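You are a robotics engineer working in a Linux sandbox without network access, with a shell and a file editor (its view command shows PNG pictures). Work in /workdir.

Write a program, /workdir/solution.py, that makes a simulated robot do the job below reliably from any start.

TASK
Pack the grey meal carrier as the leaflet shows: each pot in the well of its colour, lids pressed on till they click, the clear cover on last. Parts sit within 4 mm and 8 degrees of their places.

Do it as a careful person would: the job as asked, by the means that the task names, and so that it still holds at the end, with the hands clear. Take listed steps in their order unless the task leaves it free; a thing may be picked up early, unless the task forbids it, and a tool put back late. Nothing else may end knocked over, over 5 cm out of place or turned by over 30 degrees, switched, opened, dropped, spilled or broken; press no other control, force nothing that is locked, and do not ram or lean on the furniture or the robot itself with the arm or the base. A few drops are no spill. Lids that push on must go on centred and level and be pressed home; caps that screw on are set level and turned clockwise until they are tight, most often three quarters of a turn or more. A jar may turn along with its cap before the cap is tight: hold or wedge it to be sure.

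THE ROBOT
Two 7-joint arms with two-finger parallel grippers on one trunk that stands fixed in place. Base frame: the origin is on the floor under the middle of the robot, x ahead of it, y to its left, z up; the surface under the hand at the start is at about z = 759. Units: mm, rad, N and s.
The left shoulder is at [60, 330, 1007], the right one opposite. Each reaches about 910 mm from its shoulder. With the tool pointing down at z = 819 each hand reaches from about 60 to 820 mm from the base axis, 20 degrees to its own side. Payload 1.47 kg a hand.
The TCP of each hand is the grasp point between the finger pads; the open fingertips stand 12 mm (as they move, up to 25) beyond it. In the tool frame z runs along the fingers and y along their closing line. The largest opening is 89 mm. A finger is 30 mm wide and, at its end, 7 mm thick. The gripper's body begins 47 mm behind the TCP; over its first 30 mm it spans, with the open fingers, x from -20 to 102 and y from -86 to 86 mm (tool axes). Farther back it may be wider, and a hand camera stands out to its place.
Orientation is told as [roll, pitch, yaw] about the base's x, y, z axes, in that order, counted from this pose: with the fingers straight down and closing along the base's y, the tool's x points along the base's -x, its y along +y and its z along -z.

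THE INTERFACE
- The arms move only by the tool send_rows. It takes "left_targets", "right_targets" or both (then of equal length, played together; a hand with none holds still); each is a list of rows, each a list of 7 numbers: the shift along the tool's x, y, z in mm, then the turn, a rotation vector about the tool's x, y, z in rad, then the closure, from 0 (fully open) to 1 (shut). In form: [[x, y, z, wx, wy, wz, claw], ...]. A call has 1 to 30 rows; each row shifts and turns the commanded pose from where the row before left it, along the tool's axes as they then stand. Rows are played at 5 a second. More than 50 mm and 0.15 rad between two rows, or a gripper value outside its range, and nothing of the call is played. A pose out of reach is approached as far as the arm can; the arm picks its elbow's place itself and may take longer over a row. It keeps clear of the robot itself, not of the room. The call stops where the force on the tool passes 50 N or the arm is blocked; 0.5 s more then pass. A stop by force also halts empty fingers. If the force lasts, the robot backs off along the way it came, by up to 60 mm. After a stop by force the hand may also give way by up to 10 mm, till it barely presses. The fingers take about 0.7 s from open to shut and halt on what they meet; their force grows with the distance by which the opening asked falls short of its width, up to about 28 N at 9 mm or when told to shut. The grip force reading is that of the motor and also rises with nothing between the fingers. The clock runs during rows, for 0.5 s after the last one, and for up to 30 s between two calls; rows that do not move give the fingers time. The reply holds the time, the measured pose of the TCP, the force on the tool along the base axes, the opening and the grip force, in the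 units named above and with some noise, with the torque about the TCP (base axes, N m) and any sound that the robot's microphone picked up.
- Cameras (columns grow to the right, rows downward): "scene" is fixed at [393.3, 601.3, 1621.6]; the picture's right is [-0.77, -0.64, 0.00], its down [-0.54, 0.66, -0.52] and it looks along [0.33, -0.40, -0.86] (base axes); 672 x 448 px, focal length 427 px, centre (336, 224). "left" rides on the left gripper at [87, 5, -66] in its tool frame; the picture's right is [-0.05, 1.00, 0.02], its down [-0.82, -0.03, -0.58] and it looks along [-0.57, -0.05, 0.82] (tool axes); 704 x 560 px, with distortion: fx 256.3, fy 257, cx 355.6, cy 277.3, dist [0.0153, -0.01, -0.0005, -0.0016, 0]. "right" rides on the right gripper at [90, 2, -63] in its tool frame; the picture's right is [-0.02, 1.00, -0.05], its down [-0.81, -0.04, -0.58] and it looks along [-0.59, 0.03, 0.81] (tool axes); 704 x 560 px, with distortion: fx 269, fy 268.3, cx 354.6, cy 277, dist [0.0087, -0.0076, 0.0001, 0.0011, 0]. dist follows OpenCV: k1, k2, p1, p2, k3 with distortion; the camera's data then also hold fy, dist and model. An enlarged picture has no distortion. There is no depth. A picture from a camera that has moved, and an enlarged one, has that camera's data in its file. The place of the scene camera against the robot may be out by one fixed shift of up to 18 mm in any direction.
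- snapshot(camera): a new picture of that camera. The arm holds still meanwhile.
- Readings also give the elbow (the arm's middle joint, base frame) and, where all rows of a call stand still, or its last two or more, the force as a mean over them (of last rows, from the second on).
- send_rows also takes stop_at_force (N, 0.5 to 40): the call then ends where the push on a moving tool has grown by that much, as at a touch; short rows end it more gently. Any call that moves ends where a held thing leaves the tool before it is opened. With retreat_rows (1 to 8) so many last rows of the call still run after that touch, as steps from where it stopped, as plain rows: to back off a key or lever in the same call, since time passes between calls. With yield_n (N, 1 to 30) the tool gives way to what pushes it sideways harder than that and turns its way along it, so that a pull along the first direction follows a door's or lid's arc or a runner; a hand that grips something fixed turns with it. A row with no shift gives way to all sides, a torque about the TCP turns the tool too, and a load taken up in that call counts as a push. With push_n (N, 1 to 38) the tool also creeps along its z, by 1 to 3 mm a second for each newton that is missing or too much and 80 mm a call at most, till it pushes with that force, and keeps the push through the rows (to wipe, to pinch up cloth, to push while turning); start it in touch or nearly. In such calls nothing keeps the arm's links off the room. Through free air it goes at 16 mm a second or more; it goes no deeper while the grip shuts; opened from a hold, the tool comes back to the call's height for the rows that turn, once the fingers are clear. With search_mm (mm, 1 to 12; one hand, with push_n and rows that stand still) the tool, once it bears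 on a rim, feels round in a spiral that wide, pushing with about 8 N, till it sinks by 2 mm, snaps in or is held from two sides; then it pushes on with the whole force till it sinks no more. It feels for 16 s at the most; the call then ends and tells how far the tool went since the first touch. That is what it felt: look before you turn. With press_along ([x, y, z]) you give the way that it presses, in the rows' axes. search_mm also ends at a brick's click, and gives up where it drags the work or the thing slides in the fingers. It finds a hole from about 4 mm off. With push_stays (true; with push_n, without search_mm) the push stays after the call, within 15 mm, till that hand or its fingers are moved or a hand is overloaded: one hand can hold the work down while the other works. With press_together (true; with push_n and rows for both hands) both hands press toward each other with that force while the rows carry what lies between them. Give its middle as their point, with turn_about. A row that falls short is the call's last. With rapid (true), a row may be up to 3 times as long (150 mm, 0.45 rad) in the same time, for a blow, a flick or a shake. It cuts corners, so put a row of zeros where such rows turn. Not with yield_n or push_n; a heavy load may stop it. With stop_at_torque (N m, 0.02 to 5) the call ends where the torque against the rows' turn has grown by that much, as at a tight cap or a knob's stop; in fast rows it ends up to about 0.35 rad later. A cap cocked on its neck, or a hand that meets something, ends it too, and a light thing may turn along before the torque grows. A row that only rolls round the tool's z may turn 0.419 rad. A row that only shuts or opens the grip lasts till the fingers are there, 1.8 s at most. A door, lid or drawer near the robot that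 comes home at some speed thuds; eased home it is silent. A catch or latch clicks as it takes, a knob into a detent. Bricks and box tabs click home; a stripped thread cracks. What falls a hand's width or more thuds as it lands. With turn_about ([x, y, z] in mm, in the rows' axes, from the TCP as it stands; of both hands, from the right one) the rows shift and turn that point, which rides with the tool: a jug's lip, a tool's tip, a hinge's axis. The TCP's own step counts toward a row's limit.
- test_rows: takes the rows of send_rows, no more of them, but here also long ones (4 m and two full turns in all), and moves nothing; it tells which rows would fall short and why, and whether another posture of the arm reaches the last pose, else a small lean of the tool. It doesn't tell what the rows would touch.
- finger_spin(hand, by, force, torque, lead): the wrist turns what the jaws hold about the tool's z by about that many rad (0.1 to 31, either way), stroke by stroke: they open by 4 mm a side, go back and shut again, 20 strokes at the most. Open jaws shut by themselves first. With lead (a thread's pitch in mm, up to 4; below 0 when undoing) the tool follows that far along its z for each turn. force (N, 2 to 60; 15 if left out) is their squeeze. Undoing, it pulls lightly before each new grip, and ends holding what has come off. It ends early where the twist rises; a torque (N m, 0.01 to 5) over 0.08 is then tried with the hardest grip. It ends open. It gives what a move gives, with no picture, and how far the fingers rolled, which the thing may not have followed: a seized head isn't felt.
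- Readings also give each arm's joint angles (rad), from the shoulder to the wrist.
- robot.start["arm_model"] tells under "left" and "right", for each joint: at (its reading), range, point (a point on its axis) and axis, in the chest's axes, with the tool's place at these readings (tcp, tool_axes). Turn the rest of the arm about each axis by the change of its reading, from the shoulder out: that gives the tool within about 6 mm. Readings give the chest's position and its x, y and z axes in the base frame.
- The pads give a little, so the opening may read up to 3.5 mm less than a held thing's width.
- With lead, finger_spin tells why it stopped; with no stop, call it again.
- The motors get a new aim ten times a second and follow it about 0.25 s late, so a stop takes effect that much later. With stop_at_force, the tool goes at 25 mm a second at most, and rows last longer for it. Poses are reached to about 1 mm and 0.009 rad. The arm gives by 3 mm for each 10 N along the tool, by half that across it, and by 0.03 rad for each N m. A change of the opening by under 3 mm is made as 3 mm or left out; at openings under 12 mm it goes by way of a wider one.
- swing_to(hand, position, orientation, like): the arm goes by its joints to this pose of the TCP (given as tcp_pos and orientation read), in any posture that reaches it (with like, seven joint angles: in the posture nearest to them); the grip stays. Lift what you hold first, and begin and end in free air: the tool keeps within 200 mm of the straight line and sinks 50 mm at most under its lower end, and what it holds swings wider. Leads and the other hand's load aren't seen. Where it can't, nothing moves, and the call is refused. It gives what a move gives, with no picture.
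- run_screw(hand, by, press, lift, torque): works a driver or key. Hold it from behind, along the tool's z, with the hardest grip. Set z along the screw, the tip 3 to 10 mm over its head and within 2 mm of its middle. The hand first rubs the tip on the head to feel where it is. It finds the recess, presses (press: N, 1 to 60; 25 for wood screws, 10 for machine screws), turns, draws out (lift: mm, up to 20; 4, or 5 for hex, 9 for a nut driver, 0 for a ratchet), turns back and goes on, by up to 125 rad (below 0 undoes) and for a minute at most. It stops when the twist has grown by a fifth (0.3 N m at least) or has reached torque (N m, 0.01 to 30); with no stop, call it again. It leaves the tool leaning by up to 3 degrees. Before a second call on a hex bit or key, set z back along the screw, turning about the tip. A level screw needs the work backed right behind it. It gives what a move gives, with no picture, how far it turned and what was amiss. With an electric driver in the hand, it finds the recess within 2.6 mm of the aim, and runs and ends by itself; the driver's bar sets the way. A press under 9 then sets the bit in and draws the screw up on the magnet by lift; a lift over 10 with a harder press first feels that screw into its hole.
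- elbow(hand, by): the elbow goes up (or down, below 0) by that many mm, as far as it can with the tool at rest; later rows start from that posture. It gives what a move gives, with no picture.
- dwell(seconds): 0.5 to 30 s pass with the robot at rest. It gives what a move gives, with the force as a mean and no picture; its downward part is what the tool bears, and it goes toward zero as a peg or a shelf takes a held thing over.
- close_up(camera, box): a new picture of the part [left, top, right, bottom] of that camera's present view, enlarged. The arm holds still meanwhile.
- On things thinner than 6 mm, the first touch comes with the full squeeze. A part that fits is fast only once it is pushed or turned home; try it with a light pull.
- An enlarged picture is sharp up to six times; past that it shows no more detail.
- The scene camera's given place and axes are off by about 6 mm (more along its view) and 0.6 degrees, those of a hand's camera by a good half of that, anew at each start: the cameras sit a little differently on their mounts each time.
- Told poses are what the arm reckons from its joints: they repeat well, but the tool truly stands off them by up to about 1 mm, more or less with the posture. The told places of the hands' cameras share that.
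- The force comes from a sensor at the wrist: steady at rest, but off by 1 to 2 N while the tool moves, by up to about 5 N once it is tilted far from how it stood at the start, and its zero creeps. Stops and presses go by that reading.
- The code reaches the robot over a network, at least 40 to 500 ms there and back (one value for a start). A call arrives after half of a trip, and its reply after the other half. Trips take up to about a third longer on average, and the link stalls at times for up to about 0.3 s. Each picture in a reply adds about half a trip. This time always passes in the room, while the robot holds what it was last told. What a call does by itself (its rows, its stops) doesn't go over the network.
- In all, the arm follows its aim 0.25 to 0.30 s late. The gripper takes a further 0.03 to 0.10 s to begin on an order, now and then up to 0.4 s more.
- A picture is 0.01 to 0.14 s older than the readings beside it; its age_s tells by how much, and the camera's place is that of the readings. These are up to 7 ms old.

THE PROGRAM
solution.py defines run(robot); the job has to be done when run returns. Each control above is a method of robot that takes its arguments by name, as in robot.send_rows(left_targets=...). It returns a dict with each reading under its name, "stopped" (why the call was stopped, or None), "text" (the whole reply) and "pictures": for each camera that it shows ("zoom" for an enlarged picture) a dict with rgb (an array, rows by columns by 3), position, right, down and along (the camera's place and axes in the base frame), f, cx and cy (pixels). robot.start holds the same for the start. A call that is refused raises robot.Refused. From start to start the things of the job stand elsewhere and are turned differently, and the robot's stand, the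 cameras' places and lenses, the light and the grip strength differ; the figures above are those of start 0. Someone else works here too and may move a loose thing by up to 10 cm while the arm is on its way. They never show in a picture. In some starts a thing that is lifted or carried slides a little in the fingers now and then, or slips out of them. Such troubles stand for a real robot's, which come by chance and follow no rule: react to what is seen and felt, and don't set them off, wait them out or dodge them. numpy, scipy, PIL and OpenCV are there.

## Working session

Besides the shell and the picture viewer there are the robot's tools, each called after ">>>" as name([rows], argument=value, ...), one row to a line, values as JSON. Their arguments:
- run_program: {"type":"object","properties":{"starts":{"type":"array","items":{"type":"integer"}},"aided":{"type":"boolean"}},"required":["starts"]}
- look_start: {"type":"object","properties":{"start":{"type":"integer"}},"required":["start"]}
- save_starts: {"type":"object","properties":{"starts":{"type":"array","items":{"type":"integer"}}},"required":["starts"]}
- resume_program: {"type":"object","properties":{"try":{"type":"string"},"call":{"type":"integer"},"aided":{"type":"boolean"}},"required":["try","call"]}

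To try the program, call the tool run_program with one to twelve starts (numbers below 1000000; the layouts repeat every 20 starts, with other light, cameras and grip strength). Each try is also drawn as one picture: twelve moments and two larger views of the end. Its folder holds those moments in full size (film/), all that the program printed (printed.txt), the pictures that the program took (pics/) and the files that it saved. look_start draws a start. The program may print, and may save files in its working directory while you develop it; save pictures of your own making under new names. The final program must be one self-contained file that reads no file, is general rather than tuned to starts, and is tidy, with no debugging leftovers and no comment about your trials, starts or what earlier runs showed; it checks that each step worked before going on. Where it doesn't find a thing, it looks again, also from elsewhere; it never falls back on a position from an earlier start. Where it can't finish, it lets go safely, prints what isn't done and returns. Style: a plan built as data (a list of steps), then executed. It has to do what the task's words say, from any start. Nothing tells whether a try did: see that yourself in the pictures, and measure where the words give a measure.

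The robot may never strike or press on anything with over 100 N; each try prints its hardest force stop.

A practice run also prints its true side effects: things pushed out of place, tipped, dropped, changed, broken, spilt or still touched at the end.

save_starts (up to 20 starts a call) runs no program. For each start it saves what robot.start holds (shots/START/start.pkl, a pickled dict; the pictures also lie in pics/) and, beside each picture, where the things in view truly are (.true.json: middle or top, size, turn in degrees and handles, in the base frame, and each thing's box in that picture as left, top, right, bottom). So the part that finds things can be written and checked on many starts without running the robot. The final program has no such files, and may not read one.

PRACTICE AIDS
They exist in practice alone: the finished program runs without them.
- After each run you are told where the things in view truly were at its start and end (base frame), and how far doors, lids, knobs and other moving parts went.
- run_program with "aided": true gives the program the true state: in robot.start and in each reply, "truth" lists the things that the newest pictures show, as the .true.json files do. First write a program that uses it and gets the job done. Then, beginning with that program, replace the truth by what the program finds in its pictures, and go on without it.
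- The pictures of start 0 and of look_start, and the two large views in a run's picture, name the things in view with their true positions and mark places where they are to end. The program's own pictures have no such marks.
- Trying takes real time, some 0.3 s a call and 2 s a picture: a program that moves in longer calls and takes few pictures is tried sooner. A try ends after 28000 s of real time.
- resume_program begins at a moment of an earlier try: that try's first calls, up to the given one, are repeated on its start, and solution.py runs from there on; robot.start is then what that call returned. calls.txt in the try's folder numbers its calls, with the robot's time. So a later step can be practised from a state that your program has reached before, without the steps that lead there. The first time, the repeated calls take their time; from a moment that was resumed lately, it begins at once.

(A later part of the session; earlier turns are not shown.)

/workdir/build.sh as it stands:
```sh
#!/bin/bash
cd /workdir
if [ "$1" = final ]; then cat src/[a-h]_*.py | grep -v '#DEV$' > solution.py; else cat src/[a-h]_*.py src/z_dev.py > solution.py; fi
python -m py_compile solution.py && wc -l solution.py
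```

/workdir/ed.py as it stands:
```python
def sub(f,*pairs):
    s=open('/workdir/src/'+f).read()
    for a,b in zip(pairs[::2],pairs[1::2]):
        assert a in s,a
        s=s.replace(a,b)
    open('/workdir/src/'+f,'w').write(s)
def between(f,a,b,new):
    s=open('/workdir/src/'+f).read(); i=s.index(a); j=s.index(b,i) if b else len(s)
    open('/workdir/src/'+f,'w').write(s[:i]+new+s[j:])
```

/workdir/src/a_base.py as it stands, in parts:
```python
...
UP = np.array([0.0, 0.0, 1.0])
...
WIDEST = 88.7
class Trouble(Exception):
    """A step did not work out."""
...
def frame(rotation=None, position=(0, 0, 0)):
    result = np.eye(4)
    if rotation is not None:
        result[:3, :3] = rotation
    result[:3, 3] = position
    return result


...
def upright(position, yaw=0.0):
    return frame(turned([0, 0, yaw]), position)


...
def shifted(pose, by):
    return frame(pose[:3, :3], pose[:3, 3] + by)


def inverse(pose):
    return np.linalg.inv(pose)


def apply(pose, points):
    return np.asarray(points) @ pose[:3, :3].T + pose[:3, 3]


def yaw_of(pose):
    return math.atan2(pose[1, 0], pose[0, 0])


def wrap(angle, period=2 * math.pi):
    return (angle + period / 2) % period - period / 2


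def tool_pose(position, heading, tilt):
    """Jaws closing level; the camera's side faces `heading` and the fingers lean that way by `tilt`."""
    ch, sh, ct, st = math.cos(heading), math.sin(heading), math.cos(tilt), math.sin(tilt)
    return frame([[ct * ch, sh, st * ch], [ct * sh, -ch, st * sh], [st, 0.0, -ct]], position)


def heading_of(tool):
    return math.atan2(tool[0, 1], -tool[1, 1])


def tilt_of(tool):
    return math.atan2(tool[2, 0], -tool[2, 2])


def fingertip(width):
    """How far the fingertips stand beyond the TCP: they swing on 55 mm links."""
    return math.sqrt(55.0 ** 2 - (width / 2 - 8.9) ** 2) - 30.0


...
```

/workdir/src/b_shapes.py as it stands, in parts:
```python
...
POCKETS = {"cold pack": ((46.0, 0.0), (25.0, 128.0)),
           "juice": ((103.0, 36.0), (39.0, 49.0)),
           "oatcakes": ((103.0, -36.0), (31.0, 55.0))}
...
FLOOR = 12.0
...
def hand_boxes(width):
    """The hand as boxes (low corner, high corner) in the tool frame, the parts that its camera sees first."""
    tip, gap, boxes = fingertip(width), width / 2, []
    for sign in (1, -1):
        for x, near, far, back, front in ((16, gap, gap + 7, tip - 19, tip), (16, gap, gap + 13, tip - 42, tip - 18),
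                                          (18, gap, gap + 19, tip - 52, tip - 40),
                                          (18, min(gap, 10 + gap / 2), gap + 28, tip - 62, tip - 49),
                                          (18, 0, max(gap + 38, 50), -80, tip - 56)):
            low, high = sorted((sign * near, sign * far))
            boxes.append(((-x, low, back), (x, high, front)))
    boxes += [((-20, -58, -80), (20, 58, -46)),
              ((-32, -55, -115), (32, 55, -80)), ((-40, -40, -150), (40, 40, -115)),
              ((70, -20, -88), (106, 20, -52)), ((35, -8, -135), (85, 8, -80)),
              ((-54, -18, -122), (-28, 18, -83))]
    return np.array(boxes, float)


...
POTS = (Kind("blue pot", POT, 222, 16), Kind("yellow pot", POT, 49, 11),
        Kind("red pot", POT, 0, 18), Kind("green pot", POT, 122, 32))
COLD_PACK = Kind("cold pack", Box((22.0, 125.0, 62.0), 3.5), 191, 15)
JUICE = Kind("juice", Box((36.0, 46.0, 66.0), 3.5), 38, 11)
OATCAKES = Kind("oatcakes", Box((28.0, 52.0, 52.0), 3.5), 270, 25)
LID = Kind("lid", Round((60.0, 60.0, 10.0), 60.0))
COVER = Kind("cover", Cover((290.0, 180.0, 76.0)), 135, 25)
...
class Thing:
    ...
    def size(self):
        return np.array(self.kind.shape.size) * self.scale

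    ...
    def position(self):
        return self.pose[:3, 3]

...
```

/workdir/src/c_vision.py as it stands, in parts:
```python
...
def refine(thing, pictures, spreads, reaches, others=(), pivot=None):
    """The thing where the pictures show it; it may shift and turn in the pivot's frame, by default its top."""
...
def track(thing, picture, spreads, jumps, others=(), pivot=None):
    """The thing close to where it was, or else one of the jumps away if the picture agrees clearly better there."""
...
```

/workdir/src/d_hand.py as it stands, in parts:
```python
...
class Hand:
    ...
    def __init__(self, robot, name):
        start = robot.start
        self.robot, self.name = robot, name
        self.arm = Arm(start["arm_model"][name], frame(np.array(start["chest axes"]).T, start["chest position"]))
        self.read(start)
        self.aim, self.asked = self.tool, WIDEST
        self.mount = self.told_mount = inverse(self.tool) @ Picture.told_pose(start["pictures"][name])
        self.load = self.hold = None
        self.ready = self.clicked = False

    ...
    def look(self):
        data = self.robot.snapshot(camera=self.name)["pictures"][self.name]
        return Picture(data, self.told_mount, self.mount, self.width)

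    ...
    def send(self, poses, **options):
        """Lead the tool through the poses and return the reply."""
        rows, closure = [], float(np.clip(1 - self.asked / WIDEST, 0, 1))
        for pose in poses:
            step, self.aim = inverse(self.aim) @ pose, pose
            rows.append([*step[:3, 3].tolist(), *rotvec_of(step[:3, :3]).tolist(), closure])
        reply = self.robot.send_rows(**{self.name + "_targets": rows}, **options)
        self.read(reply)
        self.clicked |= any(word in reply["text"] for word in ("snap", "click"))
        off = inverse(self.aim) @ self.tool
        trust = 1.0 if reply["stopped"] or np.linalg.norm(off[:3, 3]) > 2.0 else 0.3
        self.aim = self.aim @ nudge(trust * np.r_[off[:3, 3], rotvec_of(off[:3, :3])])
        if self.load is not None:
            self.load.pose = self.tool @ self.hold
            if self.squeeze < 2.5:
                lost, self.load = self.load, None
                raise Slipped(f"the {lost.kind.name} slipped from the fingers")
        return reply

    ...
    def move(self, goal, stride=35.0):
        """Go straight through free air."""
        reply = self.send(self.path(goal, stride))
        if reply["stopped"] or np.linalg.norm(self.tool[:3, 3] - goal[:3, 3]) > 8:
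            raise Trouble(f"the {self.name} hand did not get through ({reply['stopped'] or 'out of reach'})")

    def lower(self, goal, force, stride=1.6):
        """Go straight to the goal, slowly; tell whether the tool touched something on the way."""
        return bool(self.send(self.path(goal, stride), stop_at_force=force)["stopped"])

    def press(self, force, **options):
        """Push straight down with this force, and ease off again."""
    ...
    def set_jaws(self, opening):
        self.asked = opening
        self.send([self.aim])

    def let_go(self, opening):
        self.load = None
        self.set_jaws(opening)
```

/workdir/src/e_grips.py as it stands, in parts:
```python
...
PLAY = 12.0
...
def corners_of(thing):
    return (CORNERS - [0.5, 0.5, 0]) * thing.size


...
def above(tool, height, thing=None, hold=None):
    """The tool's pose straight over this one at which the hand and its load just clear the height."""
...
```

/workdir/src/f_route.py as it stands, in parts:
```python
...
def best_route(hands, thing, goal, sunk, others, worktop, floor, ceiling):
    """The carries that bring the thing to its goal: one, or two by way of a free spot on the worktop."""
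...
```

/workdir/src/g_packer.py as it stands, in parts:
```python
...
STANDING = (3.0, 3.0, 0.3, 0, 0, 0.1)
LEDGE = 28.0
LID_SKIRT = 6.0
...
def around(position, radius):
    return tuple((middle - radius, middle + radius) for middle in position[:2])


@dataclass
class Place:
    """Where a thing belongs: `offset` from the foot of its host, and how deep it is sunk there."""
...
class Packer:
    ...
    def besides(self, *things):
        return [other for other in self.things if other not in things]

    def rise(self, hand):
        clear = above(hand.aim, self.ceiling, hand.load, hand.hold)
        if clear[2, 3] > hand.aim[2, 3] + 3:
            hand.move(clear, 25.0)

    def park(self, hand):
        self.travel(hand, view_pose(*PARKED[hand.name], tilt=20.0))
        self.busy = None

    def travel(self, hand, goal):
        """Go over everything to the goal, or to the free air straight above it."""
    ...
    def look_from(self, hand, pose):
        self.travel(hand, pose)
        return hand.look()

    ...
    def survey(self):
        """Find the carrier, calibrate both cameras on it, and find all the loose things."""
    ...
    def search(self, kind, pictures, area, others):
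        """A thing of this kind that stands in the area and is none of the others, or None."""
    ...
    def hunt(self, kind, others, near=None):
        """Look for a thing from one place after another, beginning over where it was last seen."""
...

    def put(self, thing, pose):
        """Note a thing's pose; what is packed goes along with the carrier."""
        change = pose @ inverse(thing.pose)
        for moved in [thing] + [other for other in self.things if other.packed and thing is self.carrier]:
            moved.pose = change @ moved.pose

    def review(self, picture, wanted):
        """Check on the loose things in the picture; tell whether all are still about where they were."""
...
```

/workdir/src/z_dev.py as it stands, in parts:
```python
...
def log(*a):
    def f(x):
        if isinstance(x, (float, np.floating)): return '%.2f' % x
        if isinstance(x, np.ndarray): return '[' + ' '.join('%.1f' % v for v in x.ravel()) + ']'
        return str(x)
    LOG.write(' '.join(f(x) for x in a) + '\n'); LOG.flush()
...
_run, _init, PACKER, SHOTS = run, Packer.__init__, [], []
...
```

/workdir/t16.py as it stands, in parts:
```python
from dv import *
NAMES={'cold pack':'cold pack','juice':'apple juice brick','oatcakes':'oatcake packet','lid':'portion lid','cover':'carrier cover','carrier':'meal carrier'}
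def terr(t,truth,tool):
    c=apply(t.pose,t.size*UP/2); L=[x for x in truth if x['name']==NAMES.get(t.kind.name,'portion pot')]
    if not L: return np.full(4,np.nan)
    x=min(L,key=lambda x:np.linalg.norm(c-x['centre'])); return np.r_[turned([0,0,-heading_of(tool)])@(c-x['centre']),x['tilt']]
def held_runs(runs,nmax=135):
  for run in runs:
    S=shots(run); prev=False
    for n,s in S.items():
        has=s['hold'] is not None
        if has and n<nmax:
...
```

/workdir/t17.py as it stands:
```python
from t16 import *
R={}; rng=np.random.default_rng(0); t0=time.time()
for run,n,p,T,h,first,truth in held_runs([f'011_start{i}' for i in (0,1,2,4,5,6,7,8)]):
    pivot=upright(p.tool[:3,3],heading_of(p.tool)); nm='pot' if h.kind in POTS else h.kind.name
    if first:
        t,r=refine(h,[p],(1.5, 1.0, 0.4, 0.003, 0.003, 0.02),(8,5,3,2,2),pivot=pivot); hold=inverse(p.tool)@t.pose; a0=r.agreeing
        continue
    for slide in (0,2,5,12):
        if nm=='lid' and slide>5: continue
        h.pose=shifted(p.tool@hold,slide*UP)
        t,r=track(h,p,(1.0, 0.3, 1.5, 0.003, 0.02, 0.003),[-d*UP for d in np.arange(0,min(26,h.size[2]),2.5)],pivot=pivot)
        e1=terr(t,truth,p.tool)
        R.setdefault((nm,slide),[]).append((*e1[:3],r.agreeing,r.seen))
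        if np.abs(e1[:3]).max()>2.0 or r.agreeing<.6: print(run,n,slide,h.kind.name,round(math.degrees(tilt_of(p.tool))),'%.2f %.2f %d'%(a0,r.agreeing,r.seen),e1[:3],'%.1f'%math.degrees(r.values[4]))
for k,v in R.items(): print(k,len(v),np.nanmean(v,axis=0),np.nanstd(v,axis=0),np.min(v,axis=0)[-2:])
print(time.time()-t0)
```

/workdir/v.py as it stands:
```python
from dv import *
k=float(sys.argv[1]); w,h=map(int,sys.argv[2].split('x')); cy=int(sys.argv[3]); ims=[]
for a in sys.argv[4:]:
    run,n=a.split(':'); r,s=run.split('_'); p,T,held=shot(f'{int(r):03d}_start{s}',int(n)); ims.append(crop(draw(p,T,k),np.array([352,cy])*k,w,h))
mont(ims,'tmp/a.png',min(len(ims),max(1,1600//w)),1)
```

View /workdir/tmp/a.png

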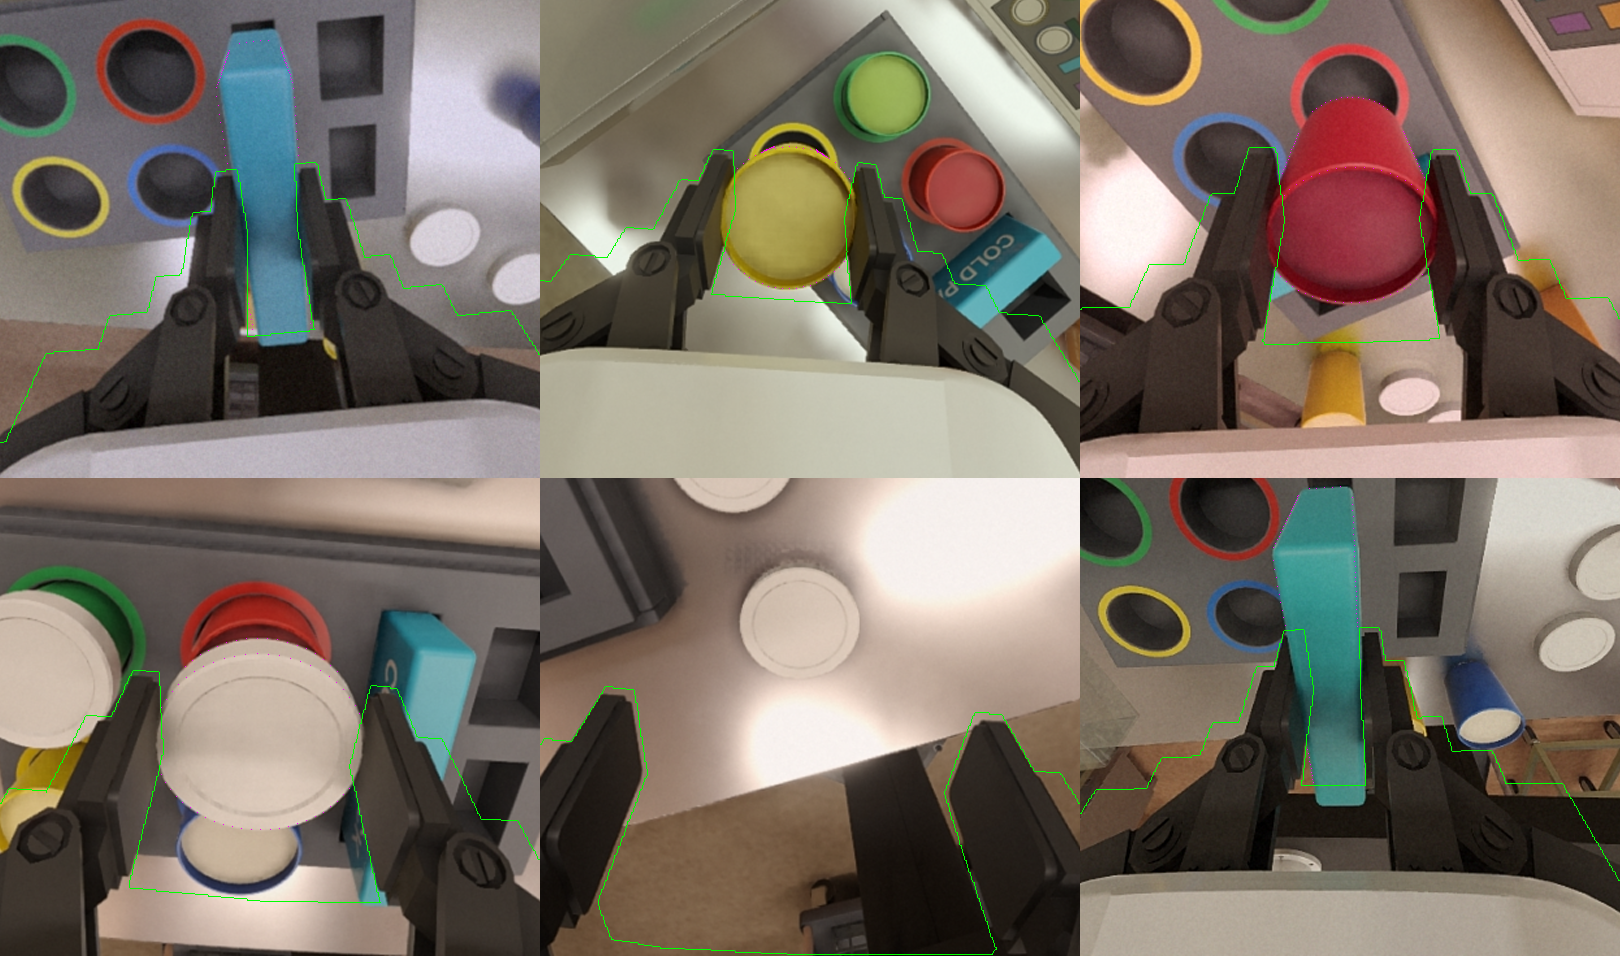

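```bash
cd /workdir && export OMP_NUM_THREADS=1 && python - <<'E'
from ed import *
sub('b_shapes.py','(18, 0, max(gap + 38, 50), -80, tip - 56)','(18, min(gap, 10 + gap / 2), max(gap + 38, 50), -80, tip - 56)')
E
python t17.py | tail -40
```

```text
011_start4 109 12 yellow pot 30 0.86 0.87 40 [-1.8  -0.09 -3.93] 0.6
011_start4 111 5 yellow pot 30 0.86 0.87 40 [-1.46  0.39 -3.14] 0.5
011_start4 111 12 yellow pot 30 0.86 0.92 40 [-1.6   0.39 -3.35] 0.7
011_start5 30 2 cold pack 0 0.93 0.98 44 [ 0.99 -0.63  2.27] 0.1
011_start6 28 0 cold pack 11 0.93 1.00 36 [0.87 0.5  2.21] -1.5
011_start6 28 5 cold pack 11 0.93 1.00 36 [0.87 0.5  2.21] -1.5
011_start6 30 0 cold pack 8 0.93 1.00 36 [ 1.13 -0.29  2.37] -1.3
011_start6 30 2 cold pack 8 0.93 1.00 38 [ 1.09 -0.28  2.16] -1.3
011_start6 30 5 cold pack 8 0.93 1.00 36 [ 1.13 -0.29  2.37] -1.3
011_start6 30 12 cold pack 8 0.93 1.00 38 [ 1.09 -0.28  2.16] -1.3
011_start6 34 0 cold pack 8 0.93 1.00 36 [1.36 0.2  2.99] -1.2
011_start6 34 2 cold pack 8 0.93 1.00 38 [1.32 0.2  2.79] -1.2
011_start6 34 5 cold pack 8 0.93 1.00 36 [1.36 0.2  2.99] -1.2
011_start6 34 12 cold pack 8 0.93 1.00 38 [1.32 0.2  2.79] -1.2
011_start6 38 0 cold pack 8 0.93 1.00 36 [2.05 0.34 2.36] -1.2
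011_start6 38 2 cold pack 8 0.93 1.00 38 [2.02 0.35 2.17] -1.2
011_start6 38 5 cold pack 8 0.93 1.00 36 [2.05 0.34 2.36] -1.2
011_start6 38 12 cold pack 8 0.93 1.00 38 [2.02 0.35 2.17] -1.2
011_start6 42 0 cold pack 8 0.93 1.00 37 [1.28 0.31 2.7 ] -1.2
011_start6 42 2 cold pack 8 0.93 1.00 36 [1.24 0.31 2.48] -1.1
011_start6 42 5 cold pack 8 0.93 1.00 37 [1.28 0.31 2.7 ] -1.2
011_start6 42 12 cold pack 8 0.93 1.00 36 [1.24 0.31 2.48] -1.1
011_start7 44 5 red pot 11 0.70 0.85 59 [-2.78  0.59 -8.67] 0.6
011_start7 44 12 red pot 11 0.70 0.87 60 [-2.83  0.59 -8.75] 0.6
011_start7 94 0 blue pot 15 0.99 0.93 54 [ 0.18  0.25 -2.02] 0.1
011_start7 94 5 blue pot 15 0.99 0.93 54 [ 0.18  0.25 -2.01] 0.1
011_start7 94 12 blue pot 15 0.99 0.92 54 [ 0.13  0.25 -2.12] 0.1
011_start8 71 5 blue pot 0 0.96 1.00 57 [-2.04  0.1  -1.49] 0.3
('cold pack', 0) 19 [ 0.66  0.12  1.34  0.96 36.6 ] [0.54 0.43 0.82 0.09 4.67] [ 0.64 29.54]
('cold pack', 2) 19 [ 0.71  0.11  1.59  0.95 36.82] [0.52 0.44 0.78 0.1  4.7 ] [ 0.64 29.53]
('cold pack', 5) 19 [ 0.67  0.12  1.4   0.97 36.7 ] [0.54 0.42 0.85 0.07 4.6 ] [ 0.77 29.52]
('cold pack', 12) 19 [ 0.66  0.13  1.32  0.97 36.95] [0.52 0.42 0.75 0.09 4.65] [ 0.7 29.5]
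('pot', 0) 62 [-0.44  0.06 -0.56  0.93 51.63] [0.64 0.35 0.67 0.07 8.13] [ 0.67 35.73]
('pot', 2) 62 [-0.36  0.06 -0.53  0.94 51.55] [0.73 0.35 0.88 0.07 7.94] [ 0.67 35.77]
('pot', 5) 62 [-0.57  0.06 -0.94  0.95 51.77] [0.68 0.35 1.28 0.07 7.9 ] [ 0.67 35.7 ]
('pot', 12) 62 [-0.55  0.06 -0.93  0.95 51.74] [0.67 0.35 1.27 0.07 7.86] [ 0.67 35.8 ]
('lid', 0) 12 [ 0.07 -0.04 -0.18  0.98 56.08] [0.25 0.32 0.33 0.01 2.03] [ 0.97 53.61]
('lid', 2) 12 [ 0.35 -0.04  0.21  0.98 55.74] [0.23 0.31 0.4  0.01 1.76] [ 0.97 53.5 ]
('lid', 5) 12 [ 0.16 -0.05 -0.07  0.99 56.11] [0.58 0.32 0.64 0.01 2.07] [ 0.97 52.7 ]
18.77781057357788
```

```bash
cd /workdir && export OMP_NUM_THREADS=1 && sed -i 's/(1.0, 0.3, 1.5, 0.003, 0.02, 0.003)/(0.25, 0.3, 1.5, 0.003, 0.015, 0.003)/' t17.py && python t17.py | tail -40; python v.py 3 800x700 330 11_7:41 11_7:44
```

```text
011_start1 112 0 lid 15 0.93 0.54 59 [-1.49 -0.39 -1.39] 0.4
011_start1 112 2 lid 15 0.93 0.54 60 [-1.56 -0.39 -1.5 ] 0.5
011_start1 112 5 lid 15 0.93 0.55 60 [-0.76 -0.34  0.04] -1.0
011_start4 60 0 blue pot 1 0.46 0.55 58 [ 1.49 -0.22  0.01] -0.2
011_start4 60 2 blue pot 1 0.46 0.54 58 [ 1.18 -0.09  0.91] 0.7
011_start4 60 5 blue pot 1 0.46 0.57 58 [ 1.28 -0.2  -0.18] -0.0
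011_start4 60 12 blue pot 1 0.46 0.57 58 [ 1.21 -0.19 -0.24] 0.1
011_start4 109 12 yellow pot 30 0.86 0.85 40 [ 0.57 -0.11 -7.39] 0.2
011_start6 28 0 cold pack 11 0.93 1.00 36 [0.71 0.5  2.09] -1.5
011_start6 28 5 cold pack 11 0.93 1.00 36 [0.71 0.5  2.09] -1.5
011_start6 30 0 cold pack 8 0.93 1.00 37 [ 1.02 -0.29  2.31] -1.2
011_start6 30 2 cold pack 8 0.93 1.00 38 [ 0.98 -0.29  2.  ] -1.1
011_start6 30 5 cold pack 8 0.93 1.00 37 [ 1.02 -0.29  2.31] -1.2
011_start6 30 12 cold pack 8 0.93 1.00 38 [ 0.98 -0.29  2.  ] -1.1
011_start6 34 0 cold pack 8 0.93 0.99 39 [1.11 0.2  2.07] -0.8
011_start6 34 2 cold pack 8 0.93 1.00 38 [1.23 0.2  2.66] -1.0
011_start6 34 5 cold pack 8 0.93 0.99 39 [1.11 0.2  2.07] -0.8
011_start6 34 12 cold pack 8 0.93 1.00 38 [1.23 0.2  2.66] -1.0
011_start6 38 0 cold pack 8 0.93 1.00 36 [1.96 0.33 2.3 ] -1.0
011_start6 38 2 cold pack 8 0.93 1.00 38 [1.92 0.34 2.03] -1.0
011_start6 38 5 cold pack 8 0.93 1.00 36 [1.96 0.33 2.3 ] -1.0
011_start6 38 12 cold pack 8 0.93 1.00 38 [1.92 0.34 2.03] -1.0
011_start6 42 0 cold pack 8 0.93 1.00 37 [1.19 0.3  2.67] -1.0
011_start6 42 2 cold pack 8 0.93 1.00 38 [1.16 0.31 2.39] -1.0
011_start6 42 5 cold pack 8 0.93 1.00 37 [1.19 0.3  2.67] -1.0
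011_start6 42 12 cold pack 8 0.93 1.00 38 [1.16 0.31 2.39] -1.0
011_start7 44 5 red pot 11 0.70 0.86 57 [-0.43  0.53 -2.26] 0.7
011_start7 94 0 blue pot 15 0.99 0.94 54 [ 0.16  0.26 -2.06] 0.1
('cold pack', 0) 19 [ 0.51  0.12  1.29  0.96 36.58] [0.54 0.43 0.72 0.1  4.57] [ 0.64 29.56]
('cold pack', 2) 19 [ 0.54  0.11  1.37  0.95 36.74] [0.52 0.42 0.65 0.1  4.57] [ 0.63 29.55]
('cold pack', 5) 19 [ 0.53  0.11  1.37  0.97 36.56] [0.53 0.42 0.66 0.08 4.49] [ 0.72 29.54]
('cold pack', 12) 19 [ 0.54  0.11  1.38  0.96 36.78] [0.52 0.41 0.65 0.09 4.6 ] [ 0.67 29.55]
('pot', 0) 62 [-0.27  0.06 -0.45  0.91 51.53] [0.66 0.35 0.65 0.09 8.  ] [ 0.55 35.79]
('pot', 2) 62 [-0.27  0.06 -0.39  0.91 51.51] [0.67 0.35 0.72 0.09 7.99] [ 0.54 35.78]
('pot', 5) 62 [-0.34  0.06 -0.59  0.93 51.51] [0.68 0.35 0.76 0.09 8.01] [ 0.57 35.8 ]
('pot', 12) 62 [-0.34  0.06 -0.72  0.93 51.59] [0.64 0.35 1.08 0.09 7.94] [ 0.57 35.81]
('lid', 0) 12 [-0.03 -0.06 -0.22  0.91 56.14] [0.57 0.33 0.53 0.16 2.22] [ 0.54 53.55]
('lid', 2) 12 [ 0.05 -0.06 -0.07  0.92 56.15] [0.6  0.33 0.57 0.15 2.32] [ 0.54 53.5 ]
('lid', 5) 12 [ 0.15 -0.06  0.11  0.92 56.23] [0.47 0.32 0.48 0.15 2.39] [ 0.55 53.44]
20.09159016609192
```

View /workdir/tmp/a.png

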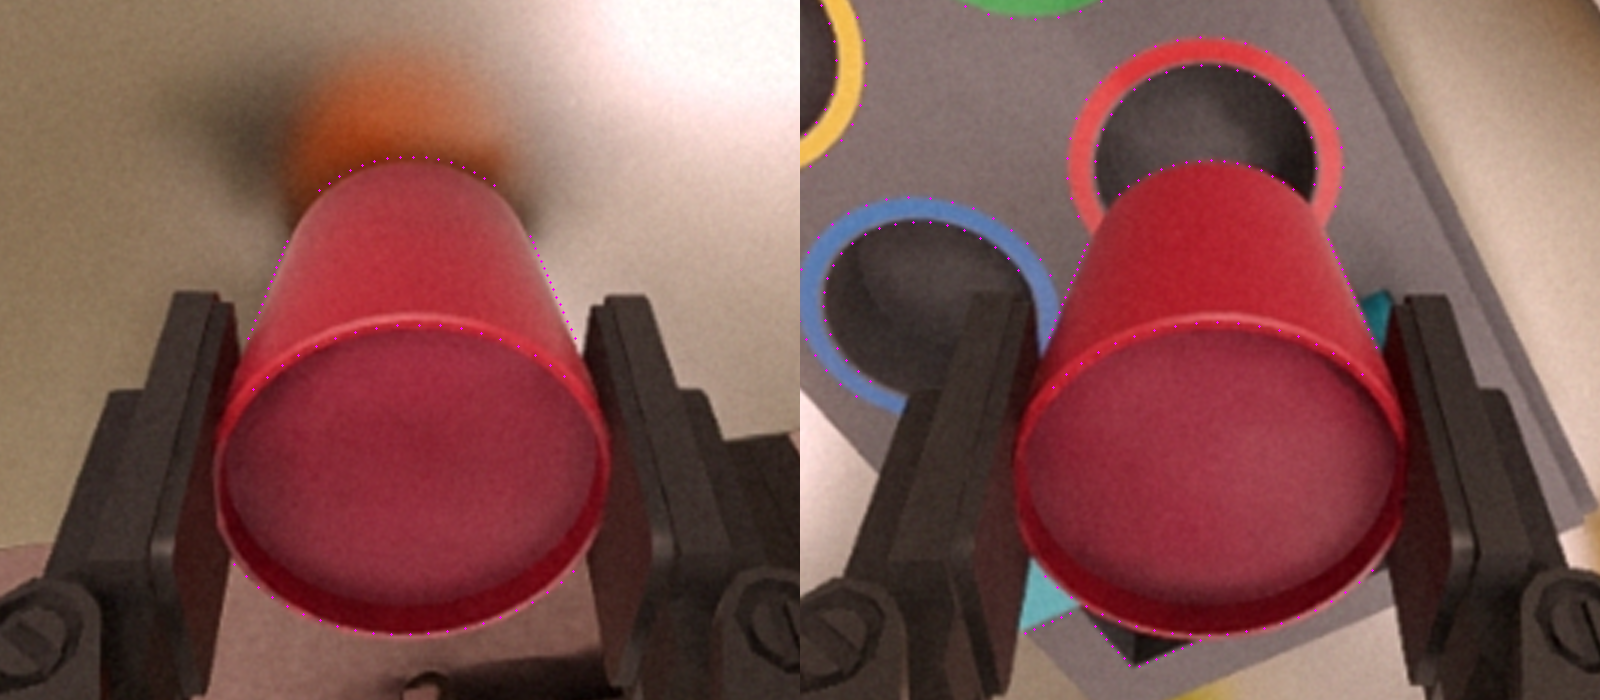

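```bash
cd /workdir && export OMP_NUM_THREADS=1 && python - <<'E'
from ed import *
between('g_packer.py','    def put(self, thing, pose):',None,'''    def review(self, picture, wanted=None):
        """Check on the loose things in the picture; tell whether all are still about where they were."""
        unchanged = True
        for thing in self.things:
            if thing.packed or thing is self.carrier or any(thing is hand.load for hand in self.hands):
                continue
            others = self.besides(thing)
            seen, result = refine(thing, [picture], STANDING, (8, 5, 3, 2), others)
            if thing is wanted or result.agreeing < 0.5 and result.seen > 40: log('review', thing.kind.name, result.agreeing, result.seen, seen.position - thing.position, err(seen))  #DEV
            if result.seen < 40 and thing is not wanted:
                continue
            if result.agreeing < 0.5 or result.seen < 25:
                seen = self.search(thing.kind, [picture], around(thing.position, 200), others)
                if seen is None and thing is wanted:
                    thing.pose = self.hunt(thing.kind, others, thing.position).pose
                    return False
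            if seen is not None:
                turn = 0 if thing.kind.shape.is_round else wrap(yaw_of(seen.pose) - yaw_of(thing.pose))
                moved = np.linalg.norm(seen.position - thing.position) > 6 or abs(turn) > 0.15
                if moved or thing is wanted:
                    thing.pose = seen.pose
                if moved: log('MOVED', thing.kind.name)  #DEV
                unchanged &= not moved
        return unchanged

    def note_carrier(self, pose):
        """Note the carrier's pose; what is packed goes along with it."""
        change = pose @ inverse(self.carrier.pose)
        for thing in self.things:
            if thing.packed:
                thing.pose = change @ thing.pose
        self.carrier.pose = pose

    def locate_carrier(self, picture):
        others = [thing for thing in self.besides(self.carrier) if thing.kind is not COVER]
        seen, result = track(self.carrier, picture, (2, 2, 0.4, 0, 0, 0.02), jumps_around(4.0), others)
        log('carrier', result.agreeing, result.seen, seen.position - self.carrier.position, math.degrees(yaw_of(seen.pose) - yaw_of(self.carrier.pose)), err(seen))  #DEV
        if result.agreeing < 0.5:
            raise Trouble("the carrier is not where it was")
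        self.note_carrier(seen.pose)

    def measure_hold(self, hand, picture):
        """See how far the load has slid down or tipped in the fingers."""
        thing = hand.load
        thing.pose = picture.tool @ hand.hold
        slides = [-down * UP for down in np.arange(0, min(thing.size[2], 26), 2.5)]
        seen, result = track(thing, picture, (0.7, 0.3, 1.5, 0.003, 0.02, 0.003), slides, pivot=level(picture.tool))
        corners = corners_of(thing)
        change = np.linalg.norm(apply(seen.pose, corners) - apply(thing.pose, corners), axis=1).max()
        log('hold', result.agreeing, result.seen, 'CHANGED' if change > 1.2 else '', seen.position - thing.position, math.degrees(result.values[4]), err(thing), err(seen))  #DEV
        if result.agreeing < 0.4:
            raise Trouble(f"the {thing.kind.name} does not sit in the fingers as it should")
        if change > 1.2:
            thing.pose, hand.hold = seen.pose, inverse(picture.tool) @ seen.pose

    # ------------------------------------------------------------ taking and carrying

    def grasp(self, hand, thing, tool, width):
        """Go down with the fingers to the tool's pose and close them on the thing."""
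        if hand.lower(tool, 7.0, 4.0) and hand.tool[2, 3] > tool[2, 3] + 2:
            raise Trouble(f"the fingers met something on their way down to the {thing.kind.name}")
        hand.set_jaws(max(width - (12 if thing.kind in (LID, COVER) else 9 if thing.kind in POTS else 6), 0))
        picture = hand.look()
        pivot = level(picture.tool)
        seen, result = track(thing, picture, (1.5, 1.0, 0.4, 0.003, 0.003, 0.02),
                             [along * pivot[:3, 0] for along in (-8, -5, -2, 0, 2, 5, 8)], pivot=pivot)
        log('grip', width, hand.width, hand.squeeze, result.agreeing, result.seen, seen.position - thing.position, err(seen))  #DEV
        if (hand.squeeze < 4 or abs(hand.width - width + 1.5) > 5 or result.agreeing < 0.4
                or np.linalg.norm(seen.position - thing.position) > 5):
            hand.set_jaws(width + PLAY)
            raise Trouble(f"the fingers missed the {thing.kind.name}")
        thing.pose = seen.pose
        hand.load, hand.hold, hand.origin = thing, inverse(picture.tool) @ seen.pose, seen.pose

    def take(self, thing, carry):
        """Take the thing up; tell False if the look before it shows that something has been moved."""
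        hand = carry.hand
        if not self.review(self.look_from(hand, thing.pose @ carry.start @ carry.grip), thing):
            return False
        thing.pose = thing.pose @ carry.start
        tool = thing.pose @ carry.grip
        hand.asked = carry.width + PLAY
        hand.move(above(tool, self.ceiling))
        self.grasp(hand, thing, tool, carry.width)
        self.rise(hand)
        return True

    def set_down(self, hand, pose):
        """Stand the load on the worktop."""
        thing = hand.load
        picture = self.look_from(hand, pose @ inverse(hand.hold))
        self.measure_hold(hand, picture)
        self.review(picture)
        tool = pose @ inverse(hand.hold)
        hand.move(above(tool, self.ceiling, thing, hand.hold))
        hand.lower(shifted(tool, 6 * UP), 5.0, 5.0) or hand.lower(shifted(tool, -4 * UP), 5.0, 1.2)
        log('down', hand.tool[2, 3] - tool[2, 3], hand.force)  #DEV
        if hand.tool[2, 3] > tool[2, 3] + 5:
            raise Trouble(f"something is in the way where the {thing.kind.name} was to stand")
        thing.pose = upright([*thing.position[:2], self.floor], yaw_of(thing.pose))
        self.release(hand)

    def release(self, hand):
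        hand.let_go(min(hand.width + PLAY, WIDEST))
        self.rise(hand)

    def route(self, thing, place, others):
        return best_route(self.hands, thing, place.pose, place.sunk, others, self.worktop, self.floor, self.ceiling)

    def bring(self, thing, place):
        """Bring the thing over its place; return the hand and the stance in which the thing is to go in."""
        for _ in range(8):
            route = self.route(thing, place, self.besides(thing))
            log('route', thing.kind.name, [(c.hand.name, round(math.degrees(tilt_of(c.grip))), round(c.cost)) for c in route], [c.goal[:2, 3].round() for c in route])  #DEV
            if not route:
                raise Trouble(f"no hand can get at the {thing.kind.name}")
            carry = route[0]
            if self.take(thing, carry):
                if len(route) == 1:
                    self.travel(carry.hand, place.pose @ carry.finish @ inverse(carry.hand.hold))
                    return carry.hand, carry.finish
                self.set_down(carry.hand, carry.goal @ carry.finish)
        raise Trouble(f"the {thing.kind.name} could not be taken up")

    def line_up(self, hand, place, stance):
        """The tool's pose that has the load in its place, from one picture of both."""
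        picture = hand.look()
        self.measure_hold(hand, picture)
        self.locate_carrier(picture)
        return place.pose @ stance @ inverse(hand.hold)

    # ------------------------------------------------------------ the steps

    def seat(self, thing, place):
        """Put a thing into its well or pocket."""
        hand, stance = self.bring(thing, place)
        tool = self.line_up(hand, place, stance)
        hand.move(shifted(tool, (place.sunk + 10) * UP), 15.0)
        for attempt in range(4):
            tool = self.line_up(hand, place, stance)
            hand.move(shifted(tool, (place.sunk + 6) * UP))
            hand.lower(shifted(tool, -6 * UP), 5.0)
            log('seat', hand.tool[:3, 3] - tool[:3, 3], hand.force)  #DEV
            if hand.tool[2, 3] < tool[2, 3] + 8:
                break
            log('JAM')  #DEV
            hand.move(shifted(tool, (place.sunk + 10) * UP), 10.0)
        else:
            raise Trouble(f"the {thing.kind.name} did not go in")
        self.release(hand)
        thing.packed = True
        thing.pose = place.pose @ stance
        self.inspect(hand.look(), thing, place)

    def inspect(self, picture, thing, place):
        if thing.kind is not COVER:
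            self.locate_carrier(picture)
        seen, result = refine(thing, [picture], (1.5, 1.5, 0.5 if thing.kind in POTS else 2, 0.01, 0.01, 0.03), (8, 5, 3, 2), self.besides(thing))
        log('inspect', result.agreeing, result.seen, apply(inverse(place.pose), seen.position), np.degrees(result.values[3:]), err(seen))  #DEV
        thing.pose = upright(seen.position, yaw_of(seen.pose))

    def cap(self, lid, place):
        """Press a lid onto a pot."""
        hand, stance = self.bring(lid, place)
        tool = self.line_up(hand, place, stance)
        hand.move(shifted(tool, 14 * UP), 15.0)
        tool = self.line_up(hand, place, stance)
        hand.move(shifted(tool, 11 * UP))
        hand.clicked = False
        hand.lower(shifted(tool, -4 * UP), 5.0, 1.0)
        log('touch', tool[:3, 3], hand.tool[:3, 3] - tool[:3, 3], hand.force)  #DEV
        if not hand.clicked:
            hand.press(20)
        self.release(hand)
        lid.packed = True
        self.inspect(hand.look(), lid, place)
        if not hand.clicked:
            tool = tool_pose(lid.position + lid.size * UP, heading_of(hand.aim), tilt_of(hand.aim))
            tool = tool @ frame(None, (0, 0, -fingertip(0)))
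            hand.asked = 0.0
            hand.move(shifted(tool, 12 * UP), 15.0)
            hand.lower(shifted(tool, -8 * UP), 5.0)
            log('touch', tool[:3, 3], hand.tool[:3, 3] - tool[:3, 3], hand.force)  #DEV
            for force in (28, 38):
                if not hand.clicked:
                    hand.press(force)
            self.rise(hand)
            hand.set_jaws(WIDEST)
            self.inspect(hand.look(), lid, place)
        log('CLICK', hand.clicked)  #DEV

    def close(self, cover, place):
        """Set the cover on the carrier."""
        hand, stance = self.bring(cover, place)
        tool = self.line_up(hand, place, stance)
        hand.move(above(tool, self.ceiling, cover, hand.hold))
        hand.lower(shifted(tool, 14 * UP), 5.0, 3.0) or hand.lower(shifted(tool, -15 * UP), 6.0)
        log('cover', hand.tool[:3, 3] - tool[:3, 3], hand.force)  #DEV
        self.release(hand)
        cover.packed = True
        self.inspect(hand.look(), cover, place)

    def plan(self):
        """The leaflet's steps as (what is to be done, skill, thing, place)."""
        carrier, scale = self.carrier, self.carrier.scale
        depth = carrier.size[2] - FLOOR * scale

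        def of(*kinds):
            return sorted((thing for thing in self.things if thing.kind in kinds), key=lambda thing: thing.position[0])

        def hollow(middle):
            return Place(carrier, (middle[0] * scale, middle[1] * scale, FLOOR * scale), depth)

        def pocket(kind):
            return f"{kind.name} into the carrier", self.seat, of(kind)[0], hollow(POCKETS[kind.name][0])

        return [pocket(COLD_PACK),
                *[(f"{pot.kind.name} into its well", self.seat, pot, hollow(self.wells[pot.kind])) for pot in of(*POTS)],
                *[(f"lid onto the {pot.kind.name}", self.cap, lid, Place(pot, (0, 0, pot.size[2] - LID_SKIRT * scale)))
                  for lid, pot in zip(of(LID), of(*POTS))],
                pocket(JUICE), pocket(OATCAKES),
                ("cover onto the carrier", self.close, of(COVER)[0], Place(carrier, (0, 0, LEDGE * scale)))]

    def recover(self, thing, trouble):
        """Get the hand free and empty, ready for another try."""
        hand = self.busy
        if isinstance(trouble, Slipped):  #DEV
            hand.look(); log('SLIP', thing.position - [0, 0, self.floor], truth(thing))  #DEV
        self.rise(hand)
        if hand.load is not None:
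            self.set_down(hand, hand.origin)
        elif isinstance(trouble, Slipped):
            thing.pose = upright([*thing.position[:2], self.floor], yaw_of(thing.pose))
            self.look_from(hand, shifted(hand.aim, 30 * UP)); log(truth(thing))  #DEV


def run(robot):
    packer = Packer(robot)
    packer.survey()
    for title, skill, thing, place in packer.plan():
        log('=====', title)  #DEV
        for attempt in range(5):
            try:
                skill(thing, place)
                break
            except Trouble as trouble:
                log('TROUBLE', trouble)  #DEV
                if thing.packed:
                    break
                packer.recover(thing, trouble)
        else:
            print("not done:", title)
            break
    packer.park(packer.busy)
''')
sub('g_packer.py','''@dataclass
class Place:''','''def level(tool):
    """An upright frame at the tool, with x along its heading."""
    return upright(tool[:3, 3], heading_of(tool))


def jumps_around(step):
    return [step * np.array([x, y, 0]) for x in (0, -1, 1) for y in (0, -1, 1)]


@dataclass
class Place:''')
sub('d_hand.py','self.load = self.hold = None','self.load = self.hold = self.origin = None',
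'''            if self.squeeze < 2.5:''','''            if self.squeeze < 2.5 or "left the tool" in (reply["stopped"] or ""):''')
sub('z_dev.py','''KNOWN =''','''NAMES={'cold pack':'cold pack','juice':'apple juice brick','oatcakes':'oatcake packet','lid':'portion lid','cover':'carrier cover','carrier':'meal carrier'}
def truth(t):
    c=apply(t.pose,t.size*UP/2); L=[x for x in (SHOTS[-1]['truth'] or []) if x['name']==NAMES.get(t.kind.name,'portion pot')]
    return min(L,key=lambda x:np.linalg.norm(c-x['centre'])) if L else None
def err(t):
    x=truth(t)
    if not x: return ''
    e=apply(t.pose,t.size*UP/2)-x['centre']; y='' if t.kind.shape.is_round else ' y%.1f'%math.degrees(wrap(yaw_of(t.pose)-math.radians(x['yaw']),math.pi))
    return '<%.1f %.1f %.1f%s t%d>'%(*e,y,x['tilt'])
KNOWN =''')
E
./build.sh
```

```text
1439 solution.py
```

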